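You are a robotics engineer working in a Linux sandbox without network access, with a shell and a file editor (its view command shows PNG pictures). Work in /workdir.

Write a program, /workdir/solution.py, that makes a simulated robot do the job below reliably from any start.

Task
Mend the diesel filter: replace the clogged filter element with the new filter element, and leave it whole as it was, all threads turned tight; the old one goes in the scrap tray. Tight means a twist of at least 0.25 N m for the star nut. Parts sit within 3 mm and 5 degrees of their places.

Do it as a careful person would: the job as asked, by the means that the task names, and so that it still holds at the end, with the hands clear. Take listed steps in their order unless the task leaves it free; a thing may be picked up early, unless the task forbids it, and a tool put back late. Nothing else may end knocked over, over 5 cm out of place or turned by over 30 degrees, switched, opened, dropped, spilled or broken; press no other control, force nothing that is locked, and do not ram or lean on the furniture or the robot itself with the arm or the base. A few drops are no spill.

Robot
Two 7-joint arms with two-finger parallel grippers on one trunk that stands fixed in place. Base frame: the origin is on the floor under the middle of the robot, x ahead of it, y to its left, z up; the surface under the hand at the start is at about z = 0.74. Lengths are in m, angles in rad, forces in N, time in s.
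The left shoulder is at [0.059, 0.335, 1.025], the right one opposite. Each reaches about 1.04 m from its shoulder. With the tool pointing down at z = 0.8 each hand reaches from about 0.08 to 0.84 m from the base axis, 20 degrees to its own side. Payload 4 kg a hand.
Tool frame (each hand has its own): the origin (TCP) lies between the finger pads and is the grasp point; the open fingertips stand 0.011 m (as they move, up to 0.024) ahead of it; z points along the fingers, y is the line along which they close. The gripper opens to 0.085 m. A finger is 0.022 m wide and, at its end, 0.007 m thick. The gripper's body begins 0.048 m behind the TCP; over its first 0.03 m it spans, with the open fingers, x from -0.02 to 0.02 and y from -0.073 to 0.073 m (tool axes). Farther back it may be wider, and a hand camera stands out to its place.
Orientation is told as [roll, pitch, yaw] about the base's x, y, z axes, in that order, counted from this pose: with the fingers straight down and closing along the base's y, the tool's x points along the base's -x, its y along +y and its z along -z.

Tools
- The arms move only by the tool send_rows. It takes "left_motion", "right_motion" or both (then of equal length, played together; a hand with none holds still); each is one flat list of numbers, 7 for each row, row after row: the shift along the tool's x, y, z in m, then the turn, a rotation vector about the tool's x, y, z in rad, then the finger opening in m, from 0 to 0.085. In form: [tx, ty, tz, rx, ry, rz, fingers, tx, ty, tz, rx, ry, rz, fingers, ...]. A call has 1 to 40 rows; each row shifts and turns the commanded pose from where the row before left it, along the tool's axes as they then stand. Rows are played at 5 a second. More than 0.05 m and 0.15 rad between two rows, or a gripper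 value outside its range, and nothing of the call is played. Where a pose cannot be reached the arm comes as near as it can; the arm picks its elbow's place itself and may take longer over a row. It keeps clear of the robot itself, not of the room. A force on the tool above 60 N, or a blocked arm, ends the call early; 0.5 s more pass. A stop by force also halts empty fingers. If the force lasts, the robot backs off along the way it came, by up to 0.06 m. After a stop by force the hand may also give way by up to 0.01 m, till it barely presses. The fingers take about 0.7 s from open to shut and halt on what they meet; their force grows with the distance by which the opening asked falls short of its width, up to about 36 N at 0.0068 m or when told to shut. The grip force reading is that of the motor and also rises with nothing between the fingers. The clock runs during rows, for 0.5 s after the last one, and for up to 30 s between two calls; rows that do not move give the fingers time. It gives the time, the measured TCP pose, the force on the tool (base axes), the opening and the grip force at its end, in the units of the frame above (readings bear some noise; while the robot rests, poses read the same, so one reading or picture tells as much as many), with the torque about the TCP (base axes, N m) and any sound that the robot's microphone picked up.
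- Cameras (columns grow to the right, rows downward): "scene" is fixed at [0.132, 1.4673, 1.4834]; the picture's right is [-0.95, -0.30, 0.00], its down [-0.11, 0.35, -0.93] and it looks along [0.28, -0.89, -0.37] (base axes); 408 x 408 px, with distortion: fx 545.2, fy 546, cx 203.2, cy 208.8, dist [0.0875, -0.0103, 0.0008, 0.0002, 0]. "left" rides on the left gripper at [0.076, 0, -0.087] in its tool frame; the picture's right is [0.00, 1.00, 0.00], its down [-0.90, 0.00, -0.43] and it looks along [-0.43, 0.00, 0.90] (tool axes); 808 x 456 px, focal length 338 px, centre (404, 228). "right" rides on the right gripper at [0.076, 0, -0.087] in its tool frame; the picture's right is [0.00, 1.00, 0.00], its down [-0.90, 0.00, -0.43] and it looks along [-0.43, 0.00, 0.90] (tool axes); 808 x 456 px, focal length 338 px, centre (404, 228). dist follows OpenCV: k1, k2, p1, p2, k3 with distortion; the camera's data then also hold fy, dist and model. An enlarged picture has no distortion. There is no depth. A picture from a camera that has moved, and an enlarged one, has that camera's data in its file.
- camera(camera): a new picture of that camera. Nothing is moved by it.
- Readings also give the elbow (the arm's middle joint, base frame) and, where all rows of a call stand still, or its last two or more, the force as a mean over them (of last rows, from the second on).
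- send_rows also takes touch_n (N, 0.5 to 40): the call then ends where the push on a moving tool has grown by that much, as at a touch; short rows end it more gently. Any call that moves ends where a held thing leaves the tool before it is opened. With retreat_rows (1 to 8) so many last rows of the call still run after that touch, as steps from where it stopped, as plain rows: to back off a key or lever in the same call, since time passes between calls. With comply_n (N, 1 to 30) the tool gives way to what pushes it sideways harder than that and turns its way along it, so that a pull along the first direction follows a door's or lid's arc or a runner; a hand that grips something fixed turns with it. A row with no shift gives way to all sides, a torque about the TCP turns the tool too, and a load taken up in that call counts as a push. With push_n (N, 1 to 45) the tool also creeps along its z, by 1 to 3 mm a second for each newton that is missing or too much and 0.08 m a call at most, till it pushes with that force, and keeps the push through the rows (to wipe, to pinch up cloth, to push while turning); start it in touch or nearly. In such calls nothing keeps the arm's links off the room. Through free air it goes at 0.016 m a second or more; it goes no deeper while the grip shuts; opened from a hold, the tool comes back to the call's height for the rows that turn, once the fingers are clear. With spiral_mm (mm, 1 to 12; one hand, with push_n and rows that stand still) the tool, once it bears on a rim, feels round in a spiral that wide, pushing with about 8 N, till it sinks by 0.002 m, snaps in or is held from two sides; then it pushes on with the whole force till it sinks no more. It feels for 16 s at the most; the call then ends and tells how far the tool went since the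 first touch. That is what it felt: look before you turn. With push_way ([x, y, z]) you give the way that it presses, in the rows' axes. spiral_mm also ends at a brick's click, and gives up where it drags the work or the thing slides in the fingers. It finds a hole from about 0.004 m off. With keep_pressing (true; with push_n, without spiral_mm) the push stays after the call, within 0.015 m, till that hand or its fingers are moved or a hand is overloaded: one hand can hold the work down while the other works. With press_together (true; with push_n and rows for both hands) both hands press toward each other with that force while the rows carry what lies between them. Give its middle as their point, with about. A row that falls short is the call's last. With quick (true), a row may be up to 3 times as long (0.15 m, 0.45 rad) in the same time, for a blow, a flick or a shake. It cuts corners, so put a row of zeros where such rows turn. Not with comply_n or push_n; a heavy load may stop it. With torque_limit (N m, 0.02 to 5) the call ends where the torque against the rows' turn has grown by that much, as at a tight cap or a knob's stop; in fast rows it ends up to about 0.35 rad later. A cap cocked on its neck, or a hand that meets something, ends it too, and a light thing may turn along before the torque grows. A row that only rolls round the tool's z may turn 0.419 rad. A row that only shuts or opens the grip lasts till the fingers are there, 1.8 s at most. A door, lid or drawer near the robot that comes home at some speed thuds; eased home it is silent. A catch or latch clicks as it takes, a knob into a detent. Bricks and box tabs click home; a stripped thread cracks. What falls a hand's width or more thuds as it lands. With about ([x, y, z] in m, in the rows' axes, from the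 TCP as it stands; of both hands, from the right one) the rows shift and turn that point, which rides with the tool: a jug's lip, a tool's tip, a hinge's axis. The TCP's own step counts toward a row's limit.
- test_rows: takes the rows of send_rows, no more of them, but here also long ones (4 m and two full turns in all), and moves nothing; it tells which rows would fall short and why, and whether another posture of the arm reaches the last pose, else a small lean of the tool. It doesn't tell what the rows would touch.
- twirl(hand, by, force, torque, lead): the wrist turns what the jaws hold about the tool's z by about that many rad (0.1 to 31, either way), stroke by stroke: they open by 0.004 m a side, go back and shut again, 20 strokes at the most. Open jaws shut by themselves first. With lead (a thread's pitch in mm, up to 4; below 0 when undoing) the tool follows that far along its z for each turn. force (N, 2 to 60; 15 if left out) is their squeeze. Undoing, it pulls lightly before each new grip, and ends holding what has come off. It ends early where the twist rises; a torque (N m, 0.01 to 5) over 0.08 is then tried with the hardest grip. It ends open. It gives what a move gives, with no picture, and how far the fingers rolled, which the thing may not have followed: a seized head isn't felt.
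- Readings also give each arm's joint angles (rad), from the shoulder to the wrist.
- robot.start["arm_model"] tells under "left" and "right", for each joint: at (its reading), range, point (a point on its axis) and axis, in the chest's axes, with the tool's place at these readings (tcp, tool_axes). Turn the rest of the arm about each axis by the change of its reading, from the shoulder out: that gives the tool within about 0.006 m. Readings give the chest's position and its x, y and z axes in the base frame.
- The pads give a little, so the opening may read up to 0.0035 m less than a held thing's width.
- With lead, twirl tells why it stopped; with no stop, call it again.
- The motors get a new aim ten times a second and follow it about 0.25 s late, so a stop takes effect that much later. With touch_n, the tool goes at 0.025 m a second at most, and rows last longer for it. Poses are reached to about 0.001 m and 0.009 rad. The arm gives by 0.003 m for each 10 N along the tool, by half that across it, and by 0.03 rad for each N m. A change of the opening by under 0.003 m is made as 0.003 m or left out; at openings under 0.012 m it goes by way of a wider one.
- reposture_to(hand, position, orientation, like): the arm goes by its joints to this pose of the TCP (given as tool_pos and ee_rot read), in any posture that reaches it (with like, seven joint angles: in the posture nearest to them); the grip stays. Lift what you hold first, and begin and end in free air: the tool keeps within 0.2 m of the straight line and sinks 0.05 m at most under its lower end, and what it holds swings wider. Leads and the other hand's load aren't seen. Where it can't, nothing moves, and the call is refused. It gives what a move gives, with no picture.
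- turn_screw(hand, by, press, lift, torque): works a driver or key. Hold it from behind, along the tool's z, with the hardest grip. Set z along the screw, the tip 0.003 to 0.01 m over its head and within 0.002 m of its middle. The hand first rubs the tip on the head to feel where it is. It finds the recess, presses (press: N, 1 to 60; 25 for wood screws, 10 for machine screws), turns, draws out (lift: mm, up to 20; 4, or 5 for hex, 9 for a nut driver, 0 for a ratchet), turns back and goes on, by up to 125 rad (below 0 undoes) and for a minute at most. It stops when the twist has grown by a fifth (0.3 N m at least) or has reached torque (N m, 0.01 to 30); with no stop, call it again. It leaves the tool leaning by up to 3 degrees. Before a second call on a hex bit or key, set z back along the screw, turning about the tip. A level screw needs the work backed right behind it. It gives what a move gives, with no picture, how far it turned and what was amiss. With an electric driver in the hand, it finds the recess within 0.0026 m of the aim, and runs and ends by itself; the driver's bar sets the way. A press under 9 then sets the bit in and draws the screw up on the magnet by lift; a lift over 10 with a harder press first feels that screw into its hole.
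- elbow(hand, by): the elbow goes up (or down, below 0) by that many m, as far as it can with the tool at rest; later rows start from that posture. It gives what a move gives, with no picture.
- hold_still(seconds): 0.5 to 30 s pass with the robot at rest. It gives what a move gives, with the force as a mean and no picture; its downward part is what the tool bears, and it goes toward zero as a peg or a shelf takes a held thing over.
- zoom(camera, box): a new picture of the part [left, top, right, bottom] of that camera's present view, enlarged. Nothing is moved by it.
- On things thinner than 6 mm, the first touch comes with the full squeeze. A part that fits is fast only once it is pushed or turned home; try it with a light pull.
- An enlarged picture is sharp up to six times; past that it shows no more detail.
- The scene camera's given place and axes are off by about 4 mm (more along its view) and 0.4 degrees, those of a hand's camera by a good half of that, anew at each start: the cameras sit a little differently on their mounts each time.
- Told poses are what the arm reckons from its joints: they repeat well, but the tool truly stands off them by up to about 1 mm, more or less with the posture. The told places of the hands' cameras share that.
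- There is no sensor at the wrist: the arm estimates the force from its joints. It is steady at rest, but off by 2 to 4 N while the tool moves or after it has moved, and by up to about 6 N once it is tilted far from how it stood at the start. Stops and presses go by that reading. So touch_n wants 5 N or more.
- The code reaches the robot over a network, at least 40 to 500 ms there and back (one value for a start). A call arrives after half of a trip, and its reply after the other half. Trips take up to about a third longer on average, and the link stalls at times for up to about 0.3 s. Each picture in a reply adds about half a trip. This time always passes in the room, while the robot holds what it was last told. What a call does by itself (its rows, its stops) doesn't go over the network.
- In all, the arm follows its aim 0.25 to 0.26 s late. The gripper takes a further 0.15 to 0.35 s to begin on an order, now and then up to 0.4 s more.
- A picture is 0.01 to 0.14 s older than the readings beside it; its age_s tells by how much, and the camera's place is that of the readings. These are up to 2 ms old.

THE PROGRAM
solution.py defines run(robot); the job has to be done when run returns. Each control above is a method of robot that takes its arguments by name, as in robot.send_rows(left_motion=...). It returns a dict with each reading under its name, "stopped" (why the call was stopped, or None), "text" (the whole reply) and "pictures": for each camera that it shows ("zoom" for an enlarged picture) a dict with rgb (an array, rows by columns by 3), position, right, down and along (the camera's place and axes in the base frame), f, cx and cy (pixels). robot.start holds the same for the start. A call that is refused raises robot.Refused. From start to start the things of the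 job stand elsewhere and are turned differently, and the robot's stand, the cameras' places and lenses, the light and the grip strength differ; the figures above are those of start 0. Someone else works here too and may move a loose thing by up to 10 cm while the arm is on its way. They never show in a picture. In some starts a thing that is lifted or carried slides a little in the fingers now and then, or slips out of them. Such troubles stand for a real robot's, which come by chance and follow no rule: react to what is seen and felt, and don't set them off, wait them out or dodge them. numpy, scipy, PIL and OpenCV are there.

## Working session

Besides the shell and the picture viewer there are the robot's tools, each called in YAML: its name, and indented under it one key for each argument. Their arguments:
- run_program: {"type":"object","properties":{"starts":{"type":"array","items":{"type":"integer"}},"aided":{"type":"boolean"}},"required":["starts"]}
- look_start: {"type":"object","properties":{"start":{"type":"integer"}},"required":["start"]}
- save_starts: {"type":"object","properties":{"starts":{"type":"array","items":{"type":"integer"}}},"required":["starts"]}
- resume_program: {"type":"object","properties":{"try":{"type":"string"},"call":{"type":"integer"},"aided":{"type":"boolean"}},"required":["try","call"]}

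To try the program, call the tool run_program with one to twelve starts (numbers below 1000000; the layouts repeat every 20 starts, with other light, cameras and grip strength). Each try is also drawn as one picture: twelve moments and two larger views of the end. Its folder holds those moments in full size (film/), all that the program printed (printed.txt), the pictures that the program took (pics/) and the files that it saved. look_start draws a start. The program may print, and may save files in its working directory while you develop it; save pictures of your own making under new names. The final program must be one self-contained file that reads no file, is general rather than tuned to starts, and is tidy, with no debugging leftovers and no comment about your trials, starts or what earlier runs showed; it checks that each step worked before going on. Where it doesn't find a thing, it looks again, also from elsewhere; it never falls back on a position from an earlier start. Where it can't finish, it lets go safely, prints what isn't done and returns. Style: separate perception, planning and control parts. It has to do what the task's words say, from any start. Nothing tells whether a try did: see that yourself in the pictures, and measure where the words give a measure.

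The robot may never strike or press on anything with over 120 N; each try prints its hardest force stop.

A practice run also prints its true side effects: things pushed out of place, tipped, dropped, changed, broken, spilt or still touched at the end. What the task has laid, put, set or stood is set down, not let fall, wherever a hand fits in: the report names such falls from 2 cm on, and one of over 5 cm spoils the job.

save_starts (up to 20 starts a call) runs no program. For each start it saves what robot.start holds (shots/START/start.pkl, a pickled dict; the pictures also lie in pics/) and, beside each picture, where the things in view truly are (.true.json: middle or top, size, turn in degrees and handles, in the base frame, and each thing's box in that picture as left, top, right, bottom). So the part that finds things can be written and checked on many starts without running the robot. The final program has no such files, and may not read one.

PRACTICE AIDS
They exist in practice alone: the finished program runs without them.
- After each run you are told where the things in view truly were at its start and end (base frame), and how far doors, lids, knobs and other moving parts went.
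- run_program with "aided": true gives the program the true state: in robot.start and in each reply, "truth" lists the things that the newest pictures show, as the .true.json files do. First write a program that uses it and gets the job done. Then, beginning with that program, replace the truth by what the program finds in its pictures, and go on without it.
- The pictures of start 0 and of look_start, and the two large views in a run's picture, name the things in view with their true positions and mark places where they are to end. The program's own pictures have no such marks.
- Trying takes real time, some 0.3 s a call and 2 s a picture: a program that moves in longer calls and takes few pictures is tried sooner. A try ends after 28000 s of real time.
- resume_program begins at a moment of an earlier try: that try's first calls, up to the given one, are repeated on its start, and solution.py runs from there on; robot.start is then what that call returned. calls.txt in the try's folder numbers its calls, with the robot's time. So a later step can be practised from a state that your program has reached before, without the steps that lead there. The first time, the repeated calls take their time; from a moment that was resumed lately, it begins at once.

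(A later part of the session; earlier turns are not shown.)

```bash
cd /workdir; cat src/c_perception.py
```

```text
# ======================================================================================
# Perception
# ======================================================================================

REACHES = (2 * MM, MM, 0.6 * MM)      # how far from the model a fit seeks edges, round by round
WIDE_REACHES = (4 * MM, 2.5 * MM, 1.5 * MM, MM, 0.6 * MM)


@dataclass
class Body:
    """A shape at a pose; `slack` is how far a fit may shift and turn it (0 holds it fixed)."""
    shape: Shape
    pose: Pose
    slack: tuple = (0,) * 6


class View:
    """A picture and its camera. For a hand camera, `tool` and `opening` place the fingers,
    and `mount` is the camera's shift and turn from its told place, in the tool's axes."""

    def __init__(self, picture, tool=None, opening=0.0, mount=np.zeros(6)):
        self.rgb = cv2.GaussianBlur(picture["rgb"].astype(np.float32), (0, 0), 0.8)
        self.vivid = 3 * self.rgb - 2 * self.rgb.mean(2, keepdims=True)     # edges of hue outweigh those of shade
        self.told = Pose(picture["position"], np.column_stack([picture[k] for k in ("right", "down", "along")]))
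        self.focal = picture["f"]
        self.centre = np.array([picture["cx"], picture["cy"]])
        self.tool = tool
        self.set_mount(mount)
        self.clear = np.zeros(self.rgb.shape[:2], np.uint8)
        self.clear[3:-3, 3:-3] = 1
        if tool is not None:
            for corners in finger_blocks(opening):
                outline = cv2.convexHull(self.project(tool.to_world(corners)).astype(np.int32))
                cv2.fillConvexPoly(self.clear, outline, 0)

    def camera_with(self, mount):
        if self.tool is None:
            return self.told
        return self.told.nudged((np.reshape(mount, (2, 3)) @ self.tool.R.T).ravel())

    def set_mount(self, mount):
        self.mount = np.array(mount)
        self.camera = self.camera_with(mount)

    def project(self, points, camera=None):
        local = (camera or self.camera).to_local(points)
        return local[..., :2] / np.maximum(local[..., 2:], 0.01) * self.focal + self.centre

    def pixel_size(self, point):
        return float(np.linalg.norm(point - self.camera.p)) / self.focal

    def shows(self, pixels):
        return sample(self.clear, pixels, cv2.INTER_NEAREST) > 0

    def normals(self, points, tangents):
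        along = unit(self.project(points + 0.1 * MM * tangents) - self.project(points))
        return np.stack([-along[..., 1], along[..., 0]], -1)

    def nearest_edges(self, pixels, normals, reach):
        """Offset along each normal to the likeliest edge within `reach` pixels, and its contrast."""
        steps = np.arange(-np.ceil(reach) - 1.5, np.ceil(reach) + 1.6, 0.5)
        colours = sample(self.vivid, pixels[:, None] + steps[:, None] * normals[:, None])
        contrast = np.linalg.norm(colours[:, 2:] - colours[:, :-2], axis=2) / (colours[:, 1:-1].mean(2) + 40)
        before, middle, after = contrast[:, :-2], contrast[:, 1:-1], contrast[:, 2:]
        steps = steps[2:-2]
        merit = (middle >= before) * (middle > after) * middle / (middle + 0.1) * np.exp(-(steps / reach) ** 2)
        best = np.arange(len(pixels)), merit.argmax(1)
        bend = np.minimum(before[best] - 2 * middle[best] + after[best], -1e-6)
        offsets = steps[best[1]] + np.clip(0.25 * (before[best] - after[best]) / bend, -0.5, 0.5)
        return offsets, middle[best] * (merit[best] > 0)

    def edge_directions(self, blur):
        """Per pixel, the doubled angle of the edge normal as a vector, long for clear edges."""
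        smooth = cv2.GaussianBlur(self.vivid, (0, 0), max(0.4, 0.4 * blur))
        dx, dy = (cv2.Sobel(smooth, -1, *order) / (8 * (smooth.mean(2, keepdims=True) + 40))
                  for order in ((1, 0), (0, 1)))
        doubled = np.dstack([(dx * dx - dy * dy).sum(2), (2 * dx * dy).sum(2)])
        doubled /= np.linalg.norm(doubled, axis=2, keepdims=True) + 0.06 ** 2
        return cv2.GaussianBlur(doubled * self.clear[..., None], (0, 0), 0.7 * blur)


def sample(image, pixels, how=cv2.INTER_LINEAR):
    """The image's values at any array of (column, row) places; 0 outside."""
    places = np.asarray(pixels, np.float32).reshape(-1, 2)
    padded = np.pad(places, ((0, 512 - len(places) % 512), (0, 0))).reshape(-1, 512, 2)
    values = cv2.remap(image, padded, None, how).reshape(-1, *image.shape[2:])
    return values[:len(places)].reshape(np.shape(pixels)[:-1] + image.shape[2:])


def finger_reach(opening):
    """How far the fingertips stand ahead of the TCP."""
    return (8 + 13 * np.sqrt(max(0.0, 1 - (opening / 0.086) ** 2))) * MM


def finger_blocks(opening):
    """Corners, in the tool's frame, of the blocks that enclose the fingers and their links."""
    pad, tip = opening / 2 / MM, finger_reach(opening) / MM
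    sections = np.array([(tip + 1, 12, pad - 1, pad + 9), (tip - 12, 13, pad - 1, pad + 16),
                         (tip - 36, 14, pad - 1, pad + 20), (tip - 38, 21, pad - 6, pad + 25),
                         (-55, 22, 0, 75)])
    for side in (1, -1):
        for pair in zip(sections, sections[1:]):
            yield MM * np.array([(x, side * y, z) for z, half, *span in pair for x in (-half, half) for y in span])


def in_sight(points, view, screens):
    """Which points the picture shows, with these bodies in the way."""
    seen = view.shows(view.project(points))
    for screen in screens:
        seen &= ~screen.shape.hides(screen.pose.to_local(points), screen.pose.to_local(view.camera.p), 1.5 * MM)
    return seen


def facing_edges(body, view):
    """The body's edge points and tangents that it doesn't itself hide, in the base frame."""
    eye = body.pose.to_local(view.camera.p)
    points, tangents = body.shape.edges(eye)
    free = ~body.shape.hides(points, eye, -0.5 * MM)
    return body.pose.to_world(points[free]), tangents[free] @ body.pose.R.T


def facing_patch(part, pose, view):
    """The points for reading the part's colour that it doesn't itself hide, in the base frame."""
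    return pose.to_world(part.patch[~part.shape.hides(part.patch, pose.to_local(view.camera.p), -3 * MM)])


def match_edges(body, view, screens, reach):
    """Pairs the body's visible edge points with edges of the picture up to `reach` away."""
    points, tangents = facing_edges(body, view)
    seen = in_sight(points, view, screens)
    points, normals = points[seen], view.normals(points[seen], tangents[seen])
    pixels = view.project(points)
    offsets, contrast = view.nearest_edges(pixels, normals, max(2.0, reach / view.pixel_size(body.pose.p)))
    return body.pose.to_local(points), normals, np.sum(pixels * normals, 1) + offsets, offsets, contrast


def fit(bodies, views, screens=(), reaches=REACHES, mount_slack=(0,) * 6):
    """Moves the bodies, and the camera's mount if it has slack, onto the pictures' edges."""
    starts = [body.pose for body in bodies]
    mount = views[0].mount
    slack = np.array([body.slack for body in bodies] + [mount_slack], float)

    def changes(scaled):
        change = np.zeros_like(slack)
        change[slack > 0] = scaled * slack[slack > 0]
        return change

    def misfit(scaled):
        change = changes(scaled)
        errors = []
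        for index, view, (points, normals, found, _, contrast) in matches:
            pixels = view.project(starts[index].nudged(change[index]).to_world(points),
                                  view.camera_with(mount + change[-1]))
            error = np.sum(pixels * normals, 1) - found
            errors.append(np.sign(error) * np.sqrt(np.log1p((error / softness) ** 2)) * contrast / (contrast + 0.1))
        return np.concatenate(errors + [scaled])

    scaled = np.zeros(np.count_nonzero(slack))
    for reach in reaches:
        softness = max(0.7, 0.4 * reach / views[0].pixel_size(starts[0].p))
        matches = [(index, view, match_edges(body, view, [*screens, *bodies[:index], *bodies[index + 1:]], reach))
                   for index, body in enumerate(bodies) for view in views]
        scaled = least_squares(misfit, scaled, x_scale="jac", ftol=1e-4, max_nfev=15).x
        change = changes(scaled)
        for body, start, step in zip(bodies, starts, change):
            body.pose = start.nudged(step)
        for view in views:
            view.set_mount(mount + change[-1])


def support(body, view, screens=()):
    """Of the body's edge samples: how many the picture confirms, how many it shows, and how many face it."""
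    _, _, _, offsets, contrast = match_edges(body, view, screens, MM)
    close = abs(offsets) < max(1.0, 0.35 * MM / view.pixel_size(body.pose.p))
    confirmed = np.sum(close * np.clip(contrast / 0.06 - 0.5, 0, 1))
    return confirmed, max(len(offsets), 20), len(facing_edges(body, view)[0])


class Palette:
    """Tells the colours of the job apart by their tint against that of the wooden board."""

    RANGES = {"wood": (-0.08, 0.25, -0.25, 0.3), "brass": (-0.35, -0.06, -0.6, -0.03),
              "dark": (-0.3, -0.08, 0.14, 0.45), "green": (-2, -0.35, -0.4, 0.3),
              "blue": (-2, -0.3, 0.45, 2), "red": (0.4, 3, -0.2, 0.6), "yellow": (-0.1, 0.3, -1.9, -0.3),
              "soot": (-0.3, 0.2, -0.1, 0.45), "steel": (-0.3, -0.04, 0.07, 0.45)}

    def __init__(self, view):
        """Until the board is found, its tint is judged by the bench, which fills the view and is greyer."""
        self.wood = np.median(self.tint(view.rgb[view.clear > 0]), 0) + [0.01, -0.08]

    @staticmethod
    def tint(colours):
        return np.log((colours[..., ::2] + 4) / (colours[..., 1:2] + 4))

    def adapt(self, view, board):
        pixels = view.project(board.to_world(BOARD.patch))
        self.wood = np.median(self.tint(sample(view.rgb, pixels[view.shows(pixels)])), 0)

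    def mask(self, colour, view):
        """Where the picture has this colour. Brass also counts where it glares; steel only as wire."""
        red, blue = np.moveaxis(self.tint(view.rgb) - self.wood, -1, 0)
        low_red, high_red, low_blue, high_blue = self.RANGES[colour]
        within = (low_red < red) & (red < high_red) & (low_blue < blue) & (blue < high_blue)
        glare = view.rgb[..., :2].min(-1) > min(235, 1.7 * np.median(view.rgb[..., 1]))
        if colour == "steel":
            return self._near_wires(view, within) * view.clear
        return np.float32(within | glare if colour == "brass" else within & ~glare) * view.clear

    @staticmethod
    def _near_wires(view, within):
        """The surroundings of the thin, bright lines that lie within this mask, lettering on blue apart."""
        width = int(4 * MM / view.pixel_size(at_height(view.camera.p, BOARD_TOP))) | 1
        disc = cv2.getStructuringElement(cv2.MORPH_ELLIPSE, (width + 2, width + 2))
        ground = cv2.morphologyEx(view.rgb, cv2.MORPH_OPEN, disc)
        wires = within & (view.rgb[..., 2] > 1.2 * ground[..., 2] + 8) & (ground[..., 2] < 1.15 * ground[..., 0])
        return cv2.dilate(np.float32(wires), disc)


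class Finder:
    """Finds parts in one picture, in which the bodies `screens` may hide them."""

    def __init__(self, view, palette, screens=()):
        self.view, self.screens = view, list(screens)
        self.mask = cache(lambda colour: palette.mask(colour, view))
        self.directions = cache(view.edge_directions)

    def locate(self, part, guess, radius, spread=0.0, lean=0.0, floor=None):
        """The part's pose within `radius` and `spread` (of yaw) of the guess, or None.
        The search follows the heights that `floor` tells, if that is given."""
        model, found = part.seen_as(guess), []
        lean = max(lean, 0.2 * guess.is_fallen)
        slack = (10 * MM, 10 * MM, 3 * MM, lean, lean, 0.2 if model.period else 0)
        count = 4 if radius > 20 * MM else 1
        for pose in self._candidates(model, guess, radius, min(spread, model.period / 2), count, floor):
            body = Body(model.shape, pose, slack)
            fit([body], [self.view], self.screens, WIDE_REACHES if lean > 0.1 else REACHES)
            found.append(body.pose)
        return next(iter(self.ranked(part, found)), None)

    def locate_loose(self, part, near, radius, floor):
        """The poses, standing or lying, that the picture allows for the part round this place."""
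        spot = at_height(near, floor(near))
        found = [self.locate(part, Pose(spot), radius, TURN, floor=floor)
                 or self.locate(part, Pose(spot), radius, TURN, 0.2, floor)]
        for lean, spin in part.rests:
            axes = Rotation.from_euler("zy", (spin, lean), degrees=True).as_matrix()
            found.append(self.locate(part, part.resting(axes, spot), radius, TURN, floor=floor))
        return found

    def ranked(self, part, poses, weight=lambda pose: 1.0):
        """Those of the poses (or None) that the picture confirms, the best first and one for each place."""
        merits = {pose: self.merit(part, pose) * weight(pose) for pose in poses if pose is not None}
        kept = []
        for pose in sorted(merits, key=merits.get, reverse=True):
            if merits[pose] > 0 and all(flat_distance(part.middle(pose), part.middle(other)) > 20 * MM for other in kept):
                kept.append(pose)
        return kept

    def merit(self, part, pose):
        """How well the picture confirms the part at this pose; 0 where it doesn't."""
        part = part.seen_as(pose)
        confirmed, shown, facing = support(Body(part.shape, pose), self.view, self.screens)
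        points = facing_patch(part, pose, self.view)
        points = points[in_sight(points, self.view, self.screens)]
        coloured = np.sum(sample(self.mask(part.colour), self.view.project(points))) / max(len(points), 3)
        sure = confirmed > part.least_support * shown and shown > part.least_visible * facing and coloured > 0.45
        return (confirmed - 0.4 * shown) * sure

    def _candidates(self, part, guess, radius, spread, count, floor=None):
        """The best poses of a grid search by colour and edge direction, narrowed step by step."""
        pixel = self.view.pixel_size(guess.p)
        step = max(min(radius / 20, part.radius / 8), min(1.5 * pixel, radius / 4))
        run = np.arange(-round(radius / step), round(radius / step) + 1) * step
        x, y = np.meshgrid(run, run)
        shifts = np.dstack([x, y, 0 * x])[np.hypot(x, y) <= radius + step / 2]
        middle = Pose(guess.to_world(part.height / 2 * UP))
        if floor:
            shifts[:, 2] = floor(middle.p + shifts) - floor(middle.p)
        colour = self._colour_shares(part, guess, shifts)
        shifts = shifts[colour > 0.25 * colour.max()]
        if not len(shifts):
            return
        turns = min(12 if guess.is_fallen else 7, int(np.ceil(spread * part.radius / max(step, 2 * MM))))
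        poses = [Pose.upright(middle.p, yaw) @ middle.inverse() @ guess
                 for yaw in np.linspace(-spread, spread, 2 * turns + 1)]
        directions = self.directions(max(round(step / pixel), 1))
        scores = np.array([self._scores(part, pose, shifts, directions) for pose in poses])
        for _ in range(count):
            turn, cell = np.unravel_index(scores.argmax(), scores.shape)
            if scores[turn, cell] <= 0:
                return
            pose = poses[turn].shifted(shifts[cell])
            scores[max(turn - 2, 0):turn + 3, np.linalg.norm(shifts - shifts[cell], axis=1) < max(3 * step, 10 * MM)] = 0
            if step > 1.6 * pixel:
                yield from self._candidates(part, pose, 3 * step, 1.2 * spread / max(turns, 1), 1)
            else:
                yield pose

    def _colour_shares(self, part, pose, shifts):
        points = facing_patch(part, pose, self.view)[::1 + len(part.patch) // 24] + shifts[:, None]
        return sample(self.mask(part.colour), self.view.project(points)).sum(1) / max(points.shape[1], 1)

    def _scores(self, part, pose, shifts, directions):
        view = self.view
        colour = self._colour_shares(part, pose, shifts)
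        likely = colour > min(0.4, 0.6 * colour.max())
        points, tangents = facing_edges(Body(part.shape, pose), view)
        stride = 1 + len(points) // 100
        points = points[::stride] + shifts[likely, None]
        x, y = np.moveaxis(view.normals(points, tangents[::stride]), -1, 0)
        found = sample(directions, view.project(points))
        scores = np.zeros(len(shifts))
        scores[likely] = np.mean(found[..., 0] * (x * x - y * y) + found[..., 1] * 2 * x * y, 1) + 0.15 * colour[likely]
        return scores

    def locate_held(self, part, guess, closing_axis):
        """The pose of a part in the fingers, which may have slid down or swung about their closing axis."""
        middle = part.grip_height * UP
        for swing in (0, 0.1, -0.1, 0.2, -0.2, 0.35, -0.35):
            axes = rotation(swing * closing_axis) @ guess.R
            swung = Pose(guess.to_world(middle) - axes @ middle, axes)
            found = [self.locate(part, swung.shifted(-slide * MM * UP), 8 * MM, 0.3, lean=0.1) for slide in (0, 5, 10)]
            found = self.ranked(part, found, lambda pose: np.exp(-abs(pose.p[2] - guess.p[2]) / (60 * MM)))
            if not found:
                continue
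            pose = found[0]
            if np.linalg.norm(pose.R[:, 2] - guess.R[:, 2]) * part.height < 0.8 * MM:
                unswung = rotation(np.cross(pose.R[:, 2], guess.R[:, 2])) @ pose.R
                return self.locate(part, Pose(pose.p, unswung), 2 * MM) or pose
            return pose
        return None

    def share(self, colour, points):
        """For each row of points: how many of them show, and how many show this colour (as shares)."""
        seen = in_sight(points.reshape(-1, 3), self.view, self.screens).reshape(points.shape[:-1])
        return seen.mean(-1), np.mean(seen * sample(self.mask(colour), self.view.project(points)), -1)


class Eye:
    """The hand camera of an arm."""

    def __init__(self, robot, arm):
        self.robot, self.arm = robot, arm
        self.mount = np.zeros(6)
        self.first = View(robot.start["pictures"][arm.side], arm.pose, arm.width)
        self.palette = Palette(self.first)
        self.in_tool = arm.pose.inverse() @ self.first.told

    def look(self, screens=(), close_on=None):
        """A Finder for a new picture: the whole one, or one enlarged on the body `close_on`."""
        box = self._box_round(close_on) if close_on else None
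        if box:
            picture = self.robot.zoom(camera=self.arm.side, box=box)["pictures"]["zoom"]
        else:
            picture = self.robot.camera(camera=self.arm.side)["pictures"][self.arm.side]
        return Finder(View(picture, self.arm.pose, self.arm.width, self.mount), self.palette, screens)

    def _box_round(self, body):
        size = np.array(self.first.rgb.shape[1::-1])
        pixels = self.first.project(body.pose.to_world(body.shape.loops[:, :3]), self.arm.pose @ self.in_tool)
        low, high = np.clip(pixels.min(0) - 25, 0, size), np.clip(pixels.max(0) + 25, 0, size)
        share = max(np.max((high - low) / size), 0.45)
        if share > 0.9:
            return None
        corner = np.clip((low + high - share * size) / 2, 0, (1 - share) * size)
        return [int(value) for value in (*corner, *(corner + share * size))]

    def calibrate(self, sightings, mounted, foot_height):
        """Sets the camera's mount from (finder, filter pose) pairs taken with the wrist turned
        differently, and gives the filter's pose. Only the true mount lets them all agree."""
        views = [finder.view for finder, _ in sightings]
        middle = at_height(np.mean([pose.p for _, pose in sightings], 0), foot_height)
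        shift = np.mean([(middle - pose.p) @ finder.view.tool.R for finder, pose in sightings], 0)
        for view in views:
            view.set_mount(np.r_[shift, 0, 0, 0])
        mount_slack = (3 * MM,) * 3 + (0.004,) * 3
        standing = (5 * MM, 5 * MM, 0.2 * MM, 0, 0, 0.1)
        bodies = [Body(assembly(mounted).shape, Pose(middle, sightings[0][1].R), standing)]
        fit(bodies, views, reaches=np.array([4, 2.5, 1.5, 1]) * MM, mount_slack=mount_slack)
        nut = Finder(views[-1], self.palette).locate(NUT, bodies[0].pose.shifted(NUT.seat * UP), 6 * MM, TURN)
        if nut is not None:
            bodies = [Body(assembly(mounted[:-1]).shape, bodies[0].pose, standing),
                      Body(NUT.shape, Pose(at_height(nut.p, foot_height + NUT.seat), nut.R), standing)]
            fit(bodies, views, mount_slack=mount_slack)
        self.mount = views[0].mount
        self.first.set_mount(self.mount)
        return bodies[0].pose
```

```bash
cd /workdir; cat src/d_planning.py src/e_control.py
```

```text
# ======================================================================================
# Planning
# ======================================================================================

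SHOULDERS = {"left": np.array([0.059, 0.335, 1.025]), "right": np.array([0.059, -0.335, 1.025])}
WRIST_BEHIND_TCP = 0.31
WRIST_REACH = (0.31, 0.715)     # least and greatest distance of the wrist from the shoulder
WRIST_TURN = 2.8                # how far the last joint may be wound from its middle
GRASP_TURN = 2.48               # the same for a grasp, which may yet be turned to fit the nut's lobes
TRAY_TILT, TRAY_TURN = 0.55, -2.64      # the tray lies beyond the reach of an upright hand
TILT_RANGE = (-1.2, 0.75)       # of a hand near the bench: with its camera up, and down
PUTTING_TURNS = (0.9, -0.9, 1.2, -1.2, 0.6, -0.6, 1.5, -1.5, 1.9, -1.9, 0.0, 2.3, -2.3)
PAD_POINTS = sorted((np.array([x, 0, z]) * MM for x in (0, 4, -4, 8, -8) for z in (0, 4, 8, 12, 15)), key=np.linalg.norm)
TIPPING_HEIGHT = 1.0
FULL_OPENING = 85 * MM


class Scene:
    """What is known of the bench: the filter, the parts mounted on it, and the loose things."""

    def __init__(self, filter_pose):
        self.filter = filter_pose
        self.mounted = [OLD_ELEMENT, PLATE, DOME, NUT]
        self.board = None
        self.places = {part: self.seat(part) for part in self.mounted}
        self.obstacles = []     # posts where the hand met something unseen

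    @property
    def stud_tip(self):
        return self.filter.p + BOWL.height * UP

    def seat(self, part):
        return Pose(self.filter.p + part.seat * UP)

    def move_filter(self, pose):
        self.filter = pose.at_height(self.filter.p[2])
        for part in self.mounted:
            self.places[part] = Pose(at_height(pose.p, self.places[part].p[2]), self.places[part].R)

    def remove(self, part):
        self.places.pop(part, None)
        if part in self.mounted:
            self.mounted.remove(part)

    def record(self, part, pose):
        self.remove(part)
        self.places[part] = pose
        if flat_distance(pose.p, self.filter.p) < 12 * MM:
            self.mounted.append(part)

    def is_seated(self, part):
        return part in self.mounted and abs(self.places[part].p[2] - self.seat(part).p[2]) < 2.2 * MM

    def loose(self, but=None):
        return [(part, pose) for part, pose in self.places.items() if part not in self.mounted and part is not but]

    def screens(self, but=None):
        """The bodies that can hide the part `but` from a camera."""
        bodies = [Body(part.shape, pose) for part, pose in self.loose(but)]
        if but is not BOWL:
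            bodies.append(Body(assembly([part for part in self.mounted if part is not but]).shape, self.filter))
        return bodies

    def posts(self, but, but_at=None):
        """Rows of (x, y, radius, top) for upright cylinders that enclose all things but one.
        The filter is left out where that one is on it."""
        posts = [part.post(pose) for part, pose in self.loose(but)]
        if but_at is None or flat_distance(but_at, self.filter.p) > 12 * MM:
            x, y, z = self.filter.p
            posts += [(x, y, DOME.radius, z + NUT.seat + NUT.height)]
            posts += [(*self.filter.to_world(point)[:2], radius, z + top) for point, radius, top in BOWL_POSTS]
        return np.array(posts + self.obstacles).reshape(-1, 4)

    def credit(self, part, pose):
        """How far to believe a sighting: not at all where the part would reach into something else,
        and less on the filter's base plate, whose fittings resemble small parts."""
        if part is TRAY or (flat_distance(pose.p, self.filter.p) < 4 * MM and not pose.is_fallen):
            return 1.0
        posts, middle = self.posts(but=part), part.middle(pose)
        gaps = np.linalg.norm(posts[:, :2] - middle[:2], axis=1) - posts[:, 2]
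        if np.any((gaps < 0) & (posts[:, 3] > middle[2] + 8 * MM)):
            return 0.0
        return 0.3 if depth_inside(BOWL, self.filter, middle) > 0 else 1.0

    def floor(self, points):
        """The height of the bench, the board or the filter's base plate under each point."""
        return (BENCH_HEIGHT + BOARD.height * (depth_inside(BOARD, self.board, points) > 0)
                + BASE_PLATE * (depth_inside(BOWL, self.filter, points) > 0))

    def is_scrapped(self):
        middle = OLD_ELEMENT.middle(self.places[OLD_ELEMENT])
        return depth_inside(TRAY, self.places[TRAY], middle) > 15 * MM and middle[2] < BOARD_TOP + 55 * MM


def depth_inside(part, pose, points):
    """How far each point lies inside the outline of a rectangular part; below 0 outside it."""
    return np.min(part.shape.loops[:, :2].max(0) - abs(pose.to_local(points)[..., :2]), -1)


def heading(point, side="left"):
    return float(np.arctan2(*(point - SHOULDERS[side])[1::-1]))


def within_reach(tool, side="left"):
    """The tool's pose, drawn level towards or away from the shoulder as far as reach demands."""
    wrist = tool.p - WRIST_BEHIND_TCP * tool.R[:, 2] - SHOULDERS[side]
    level = at_height(wrist, 0)
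    limits = np.sqrt(np.maximum(np.square(WRIST_REACH) - wrist[2] ** 2, 0.25 ** 2))
    return tool.shifted(unit(level) * np.clip(np.linalg.norm(level), *limits) - level)


def plain_posture(point, side, last_joint):
    """Joint angles that about hold the tool down at this point, with the elbow straight above the way to it."""
    return [heading(point, side) * (-1 if side == "left" else 1), 0.2, 0.0, 1.4, 0.0, 1.55, last_joint]


def easy_yaw(point):
    """The yaw that leaves the last joint in the middle of its range."""
    return heading(point) + TURN / 2


def viewpoints(point):
    """Poses from which the hand camera overlooks this place and its surroundings."""
    for turn, height in ((0.0, 1.08), (-1.5, 1.03), (1.5, 1.03)):
        tool = within_reach(Pose.of_tool(at_height(point, height), easy_yaw(point) + turn))
        lean = np.cross(-UP, unit(at_height(point, BOARD_TOP) - tool.p))
        yield within_reach(Pose(tool.p, rotation(0.8 * lean) @ tool.R))


def sweep_points():
    """Places whose surroundings together cover the bench in front of the robot."""
    return [np.array([x, y, BENCH_HEIGHT]) for x, y in ((0.5, 0.1), (0.45, 0.4), (0.7, 0.2), (0.5, -0.2))]


def calibration_poses(scene):
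    for turn, sideways, height in ((2.1, 0.02, 0.975), (0.0, -0.02, 0.995), (-2.1, 0.02, 0.975)):
        tool = Pose.of_tool(at_height(scene.filter.p, height), easy_yaw(scene.filter.p) + turn)
        yield within_reach(tool.shifted(sideways * tool.R[:, 1]))


def aside_pose(scene, right_turn):
    """Where the right hand waits, with its wrist a little farther from its stop."""
    point = np.array([0.28, np.clip(scene.filter.p[1] - 0.42, -0.55, -0.25), 1.15])
    return Pose.of_tool(point, heading(point, "right") - TURN / 2 + np.clip(right_turn, -2.4, 2.4))


def open_width(part):
    return min(part.grip_width + 22 * MM, FULL_OPENING)


def tool_over(part, point, turn):
    """The tool at this point as it is held for the part, with the wrist turned so."""
    return Pose.of_tool(point, easy_yaw(point) + turn, TRAY_TILT if part is OLD_ELEMENT else 0.0)


def off_centre(part, pose, yaw):
    """How far along its y a tool at this yaw has the part's axis from the TCP."""
    return -NUT_OFF_CENTRE * np.cos(5 * (yaw + TURN / 4 - pose.yaw)) if part is NUT else 0.0


def grasp_pose(part, pose, turn):
    """The tool's pose for holding the part, with the wrist turned about so."""
    tool = tool_over(part, pose.to_world(part.grip_height * UP), turn)
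    if part is NUT:
        tool = Pose.of_tool(tool.p, nearest_angle(pose.yaw - TURN / 4, tool.yaw, TURN / 10))
    return tool.shifted(-off_centre(part, pose, tool.yaw) * tool.R[:, 1])


def pose_in_hand(part, pose, tool):
    """Where the part comes to lie in the tool's frame when the pads close on it."""
    local = tool.inverse() @ pose
    axes = rotation(np.cross(local.R[:, 2], unit(local.R[:, 2] * [1, 0, 1]))) @ local.R
    return Pose([local.p[0], off_centre(part, pose, tool.yaw), local.p[2]], axes)


def hand_balls(tool, opening):
    """Centres and radii of balls that fill the fingers, the hand, its camera and the wrist."""
    pad, tip = opening / 2 / MM, finger_reach(opening) / MM
    finger = [(9, pad + 3, tip - 2, 2.5), (-9, pad + 3, tip - 2, 2.5), (0, pad + 5, tip - 13, 13),
              (0, pad + 13, -20, 18), (0, 50, -60, 26)]
    balls = MM * np.array([(x, side * y, z, radius) for side in (1, -1) for x, y, z, radius in finger]
                          + [(80, 0, -95, 35)] + [(0, 0, -z, 50) for z in (100, 170, 240, 310)])
    return tool.to_world(balls[:, :3]), balls[:, 3]


def floor_clearance(scene, tool, opening):
    centres, radii = hand_balls(tool, opening)
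    return float(np.min(centres[:, 2] - radii - scene.floor(centres)))


def hand_clearance(scene, tool, opening, posts):
    """The least gap between the hand and the posts; below 0 also under the floor or out of reach."""
    centres, radii = hand_balls(tool, opening)
    beside = np.linalg.norm(centres[:, None, :2] - posts[:, :2], axis=-1) - posts[:, 2]
    above = centres[:, 2:] - posts[:, 3]
    gap = np.min(np.hypot(np.maximum(beside, 0), np.maximum(above, 0)) - radii[:, None], initial=1.0)
    margin = min(floor_clearance(scene, tool, opening), 12 * MM - flat_distance(within_reach(tool).p, tool.p))
    return gap if margin > 0 else min(gap, margin)


def choose_turn(scene, part, pose, wanted):
    """The wrist's turn at which the hand holds the part at this pose with room about it, and that room."""
    limit = max(GRASP_TURN, abs(wanted))
    turns = np.clip(wanted + np.linspace(-5, 5, 51), -limit, limit)
    posts = scene.posts(but=part, but_at=pose.p)
    gaps = np.array([hand_clearance(scene, grasp_pose(part, pose, turn), open_width(part), posts) for turn in turns])
    best = np.argmax(np.minimum(gaps, 20 * MM) - 2 * MM * abs(turns - wanted))
    return turns[best], gaps[best]


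def tipping_headings(part, pose):
    """The headings along which the fingers can take the part to tip it about their closing axis."""
    if np.sin(pose.lean) > 0.45:
        askew = np.linspace(-1, 1, 5) * min(0.9, (FULL_OPENING - part.fallen.grip_width) / 0.06)
        return np.arctan2(pose.R[1, 2], pose.R[0, 2]) + np.r_[askew, askew + TURN / 2]
    return np.arctan2(pose.R[1, 0], pose.R[0, 0]) + np.arange(10) * TURN / 10


def pinch_point(part, pose, closing_axis):
    """The point midway between the two places at which the pads meet a fallen part."""
    waist = star(0)[:, :3] if part is NUT else np.zeros((1, 3))
    points = pose.to_world(waist + part.fallen.grip_height * UP)
    return (points[np.argmax(points @ closing_axis)] + points[np.argmin(points @ closing_axis)]) / 2


def putting_pose(part, in_hand, spot, turn, tilt):
    """The tool's pose, so turned and tilted, that has the held part's lowest point on the spot."""
    axes = Pose.of_tool(spot, easy_yaw(spot) + turn, tilt).R
    return part.resting(axes @ in_hand.R, spot) @ in_hand.inverse()


def tipping_grasps(scene, part):
    """Yields (cost, grasp, end tilt): ways to take a loose part and tip it upright, or as nearly so
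    as the wrist allows. Low parts are taken with the pads' lowest corners."""
    pose, model, posts = scene.places[part], part.fallen, scene.posts(but=part)
    for yaw, tilt in product(tipping_headings(part, pose), np.linspace(*TILT_RANGE, 14)):
        axes = Pose.of_tool(pose.p, yaw, tilt).R
        lean = np.arctan2(pose.R[:2, 2] @ [np.cos(yaw), np.sin(yaw)], pose.R[2, 2])
        if abs(lean) > 2.6:
            lean = nearest_angle(lean, -np.pi * np.sign(tilt))
        end_tilt = np.clip(tilt + lean, *TILT_RANGE)
        pinch = pinch_point(part, pose, axes[:, 1])
        for on_pad in PAD_POINTS:
            grasp = Pose(pinch - axes @ on_pad, axes)
            if floor_clearance(scene, grasp, open_width(model)) < 1.5 * MM:
                continue
            in_hand = grasp.inverse() @ pose
            put = putting_pose(part, in_hand, 0 * UP, 0.0, end_tilt)
            centres, radii = hand_balls(put, model.grip_width)
            if min(floor_clearance(scene, grasp, model.grip_width), np.min(centres[:, 2] - radii)) > 1.5 * MM:
                gap = hand_clearance(scene, grasp, open_width(model), posts)
                if gap > 0:
                    effort = 0.1 * tilt ** 2 + 0.05 * end_tilt ** 2 + 10 * (np.linalg.norm(on_pad) - min(gap, 15 * MM))
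                    yield (put @ in_hand).lean + abs(in_hand.R[1, 2]) + effort, grasp, end_tilt
                break


def tipping_plans(scene, part, spots):
    """Yields (grasp, poses for setting the part down on one of the spots) for each way to tip it, the best first."""
    pose, posts = scene.places[part], scene.posts(but=part)
    for _, grasp, end_tilt in sorted(tipping_grasps(scene, part), key=lambda entry: entry[0]):
        in_hand = grasp.inverse() @ pose
        puts = [putting_pose(part, in_hand, spot, turn, end_tilt) for spot, turn in product(spots, PUTTING_TURNS)]
        yield grasp, [put for put in puts if hand_clearance(scene, put, open_width(part.fallen), posts) > 10 * MM]


def route(start, target, safe_height):
    """The corners of a way up, across at the safe height or above, and down to the target."""
    low_ends = [pose for pose in (start, target) if pose.p[2] < safe_height - MM and is_far(start, target)]
    return [within_reach(pose.at_height(safe_height)) for pose in low_ends] + [target]


def is_far(start, target):
    return flat_distance(start.p, target.p) > 15 * MM or np.linalg.norm(rotation_vector(start.R.T @ target.R)) > 0.5


def carrying_pose(part, in_hand, foot, turn):
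    """The tool's pose that has the held part stand upright with its foot at this point."""
    axes = tool_over(part, foot, turn).R
    axis = axes @ in_hand.R[:, 2]
    axes = rotation(unit(np.cross(axis, UP)) * np.arccos(np.clip(axis[2], -1, 1))) @ axes
    return Pose(foot - axes @ in_hand.p, axes)


def stud_view(scene, part, turn, holding):
    """The tool's pose for a look at the stud, from where the part will be brought to it."""
    tool = tool_over(part, scene.stud_tip + (part.clearance + part.grip_height) * UP, turn)
    return within_reach(tool.shifted(-45 * MM * holding * tool.R[:, 0]))


def parking_spots(scene, part, overview):
    """Level places of bare wood in sight near the filter, clear of all things, the best first."""
    x, y = np.meshgrid(*[np.arange(-0.4, 0.41, 0.01)] * 2)
    spots = at_height(scene.filter.p, BENCH_HEIGHT) + np.column_stack([x.ravel(), y.ravel(), 0 * x.ravel()])
    inside = depth_inside(BOARD, scene.board, spots)
    spots[inside > 0, 2] += BOARD.height
    reach = np.linalg.norm((spots - SHOULDERS["left"])[:, :2], axis=1)
    tray = scene.places[TRAY].p
    way_to_tray = tray + 0.13 * unit(SHOULDERS["left"] - tray)
    posts = np.vstack([scene.posts(but=part), [*way_to_tray[:2], 0.05, 0]])
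    gap = np.min(np.linalg.norm(spots[:, None, :2] - posts[:, :2], axis=-1) - posts[:, 2], 1) - part.radius
    usable = ((gap > 30 * MM) & (abs(inside) > part.radius + 20 * MM) & (reach > 0.33)
              & (reach < max(flat_distance(scene.filter.p, SHOULDERS["left"]), 0.55)))
    usable[usable] = overview.share("wood", spots[usable, None] + patch((15, 0), (30, 0), (45, 0)))[1] > 0.9
    merit = np.minimum(gap, 65 * MM) - 0.5 * np.linalg.norm((spots - scene.filter.p)[:, :2], axis=1)
    chosen = []
    while usable.any():
        chosen.append(spots[usable][merit[usable].argmax()])
        usable &= np.linalg.norm(spots - chosen[-1], axis=1) > 70 * MM
    return chosen


def scrap_spot(scene):
    tray = at_height(scene.places[TRAY].p, BOARD_TOP + TRAY_FLOOR)
    return tray + 12 * MM * unit(at_height(SHOULDERS["left"] - tray, 0))


# ======================================================================================
# Control
# ======================================================================================

class Setback(Exception):
    """A step didn't work, and may be tried again."""


class Unfinished(Exception):
    """The job can't go on."""


class Arm:
    """Moves one arm by rows, and keeps track of the pose that it was last told (`aim`)."""

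    MOST_ROWS = 40
    ROW_DECIMALS = 4    # the robot rounds each row to this many
    ROW_TURN = 0.14
    ROW_ROLL = 0.41     # allowed for a plain roll, in which the TCP sways by no more than ROW_SWAY
    ROW_SWAY = 1.2 * MM

    def __init__(self, robot, side):
        self.robot, self.side = robot, side
        self.reading = robot.start
        self.aim = self.pose
        self.opening = min(self.width, FULL_OPENING)

    def _read(self, name):
        return self.reading[f"{self.side}_{name}"]

    @property
    def pose(self):
        return Pose(self._read("tool_pos"), Rotation.from_euler("xyz", self._read("ee_rot")).as_matrix() @ TOOL_DOWN)

    @property
    def width(self):
        return self._read("width")

    @property
    def twist(self):
        """The torque about the vertical that resists a clockwise turn."""
        return self._read("moment")[2]

    @property
    def yaw(self):
        """The aim's yaw, with whole turns counted as the last joint is wound."""
        return nearest_angle(self.aim.yaw, self._yaw_at(self.aim.p, self._read("joint angles")[-1]))

    @property
    def turn(self):
        """How far the wrist is turned from the middle of its range."""
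        return self.yaw - self._yaw_at(self.aim.p, 0.0)

    def _yaw_at(self, point, last_joint):
        return heading(point, self.side) + (TURN / 2 - last_joint) * (1 if self.side == "left" else -1)

    def _rows(self, poses, pivot=Pose(0 * UP)):
        """The rows that lead from the aim through these poses, and the aim that they leave."""
        aim, motion = self.aim, []
        for pose in poses:
            step = (aim @ pivot).inverse() @ pose @ pivot
            row = np.round([*step.p, *rotation_vector(step.R)], self.ROW_DECIMALS)
            aim = aim @ pivot @ Pose(row[:3], rotation(row[3:])) @ pivot.inverse()
            motion += [*row.tolist(), float(self.opening)]
        return {f"{self.side}_motion": motion}, aim

    def _play(self, poses, **options):
        """Plays a row for each pose. Tells whether the touch or twist asked for stopped them."""
        for first in range(0, len(poses), self.MOST_ROWS):
            rows, aim = self._rows(poses[first:first + self.MOST_ROWS], Pose(options.get("about", 0 * UP)))
            self.reading = self.robot.send_rows(**rows, **options)
            stopped = self.reading["stopped"] or ""
            fell_short = "out of reach" in self.reading["text"]
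            self.aim = self.pose if stopped or fell_short or "push_n" in options else aim
            if "left the tool" in stopped:
                raise Setback("a part slipped out of the fingers")
            if fell_short or "its limit" in stopped or (stopped and not options):
                raise Setback("the arm was blocked" if stopped else "a pose was out of reach")
            if stopped:
                return True
        return False

    def _line(self, start, start_yaw, target, step):
        """Poses along the straight line to the target, turning the way that the wrist can."""
        turn = nearest_angle(target.yaw, start_yaw if self._keeps_yaw(start, target) else self._yaw_at(target.p, 0.0))
        turn -= start_yaw
        start_lean = rotation(-start_yaw * UP) @ start.R
        lean = rotation_vector(start_lean.T @ rotation(-target.yaw * UP) @ target.R)
        shift = target.p - start.p
        count = int(np.ceil(max(np.linalg.norm(shift) / step, (abs(turn) + np.linalg.norm(lean)) / self.ROW_TURN, 1)))
        return [Pose(start.p + share * shift,
                     rotation((start_yaw + share * turn) * UP) @ start_lean @ rotation(share * lean))
                for share in np.arange(1, count + 1) / count], start_yaw + turn

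    @staticmethod
    def _keeps_yaw(start, target):
        return abs(nearest_angle(target.yaw - start.yaw, 0)) < 0.1

    def _path(self, corners, step):
        poses, start, yaw = [], self.aim, self.yaw
        for corner in corners:
            line, yaw = self._line(start, yaw, corner, step)
            if is_far(start, corner):
                line[:-1] = [within_reach(pose, self.side) for pose in line[:-1]]
            poses += line + [corner] * bool(corner is corners[-1] or corner.p[2] > start.p[2] + 5 * MM)
            start = corner
        return poses

    def can_move(self, *corners):
        """Whether the arm could go through these poses. Nothing is moved."""
        poses = self._path(corners, 0.03)
        rows, _ = self._rows([chunk[-1] for chunk in np.array_split(poses, min(len(poses), self.MOST_ROWS))])
        try:
            return "every row is in reach" in self.robot.test_rows(**rows)["text"]
        except self.robot.Refused:
            return False

    def move(self, *corners, step=0.025):
        """Goes through these poses along straight lines, and comes to rest at the last one."""
        self._play(self._path(corners, step))
        if np.linalg.norm(self.pose.p - self.aim.p) > 4 * MM:
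            self.aim = self.pose

    def feel(self, target, force, step=4 * MM):
        """Goes slowly towards the target till it meets this force. Tells whether it did."""
        return self._play(self._line(self.aim, self.yaw, target, step)[0], touch_n=force)

    def unwind(self):
        """Brings the arm into the plain posture if its shoulder is wound so far that it would meet its stop."""
        first_joint, *_, last_joint = self._read("joint angles")
        last_joint = float(np.clip(last_joint, -2.4, 2.4))
        if abs(first_joint - plain_posture(self.aim.p, self.side, last_joint)[0]) < 1.5:
            return
        for point in (self.aim.p, SHOULDERS[self.side] + [0.4, 0, 0]):
            yaw = nearest_angle(self._yaw_at(point, last_joint), 0.0)
            target = within_reach(Pose.of_tool(at_height(point, 1.15), yaw), self.side)
            with suppress(self.robot.Refused):
                self.reading = self.robot.reposture_to(hand=self.side, position=target.p.tolist(), orientation=[0, 0, yaw],
                                                       like=plain_posture(point, self.side, last_joint))
                self.aim = self.pose
                return

    def rise_to(self, height):
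        if self.aim.p[2] < height - MM:
            self.move(self.aim.at_height(height))

    def travel(self, target, safe_height, step=0.03):
        self.move(*route(self.aim, target, safe_height), step=step)

    def set_fingers(self, opening):
        if abs(opening - self.opening) > MM:
            self.opening = opening
            self._play([self.aim])

    def roll(self, angle, pivot, advance=0.0, press=0.0, step=ROW_ROLL, **options):
        """Turns about the tool's z through the pivot (clockwise from above), advancing along it.
        For the time of the turn, the tool aims deeper by `press`."""
        pivot = np.round(pivot, self.ROW_DECIMALS)
        step = min(step, max(self.ROW_SWAY / max(np.linalg.norm(pivot), MM), self.ROW_TURN))
        count = max(int(np.ceil(abs(angle) / step)), 1)
        stages = [(share, press) for share in np.arange(0 if press else 1, count + 1) / count] + [(1, 0)] * bool(press)
        return self._play([self.aim @ Pose.upright(pivot + (share * advance + depth) * UP, share * angle) @ Pose(-pivot)
                           for share, depth in stages], about=pivot.tolist(), **options)

    def feel_for_hole(self):
        self._play([self.aim] * 2, push_n=7, spiral_mm=3)

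    def wait(self, seconds):
        self.reading = self.robot.hold_still(seconds=seconds)
```

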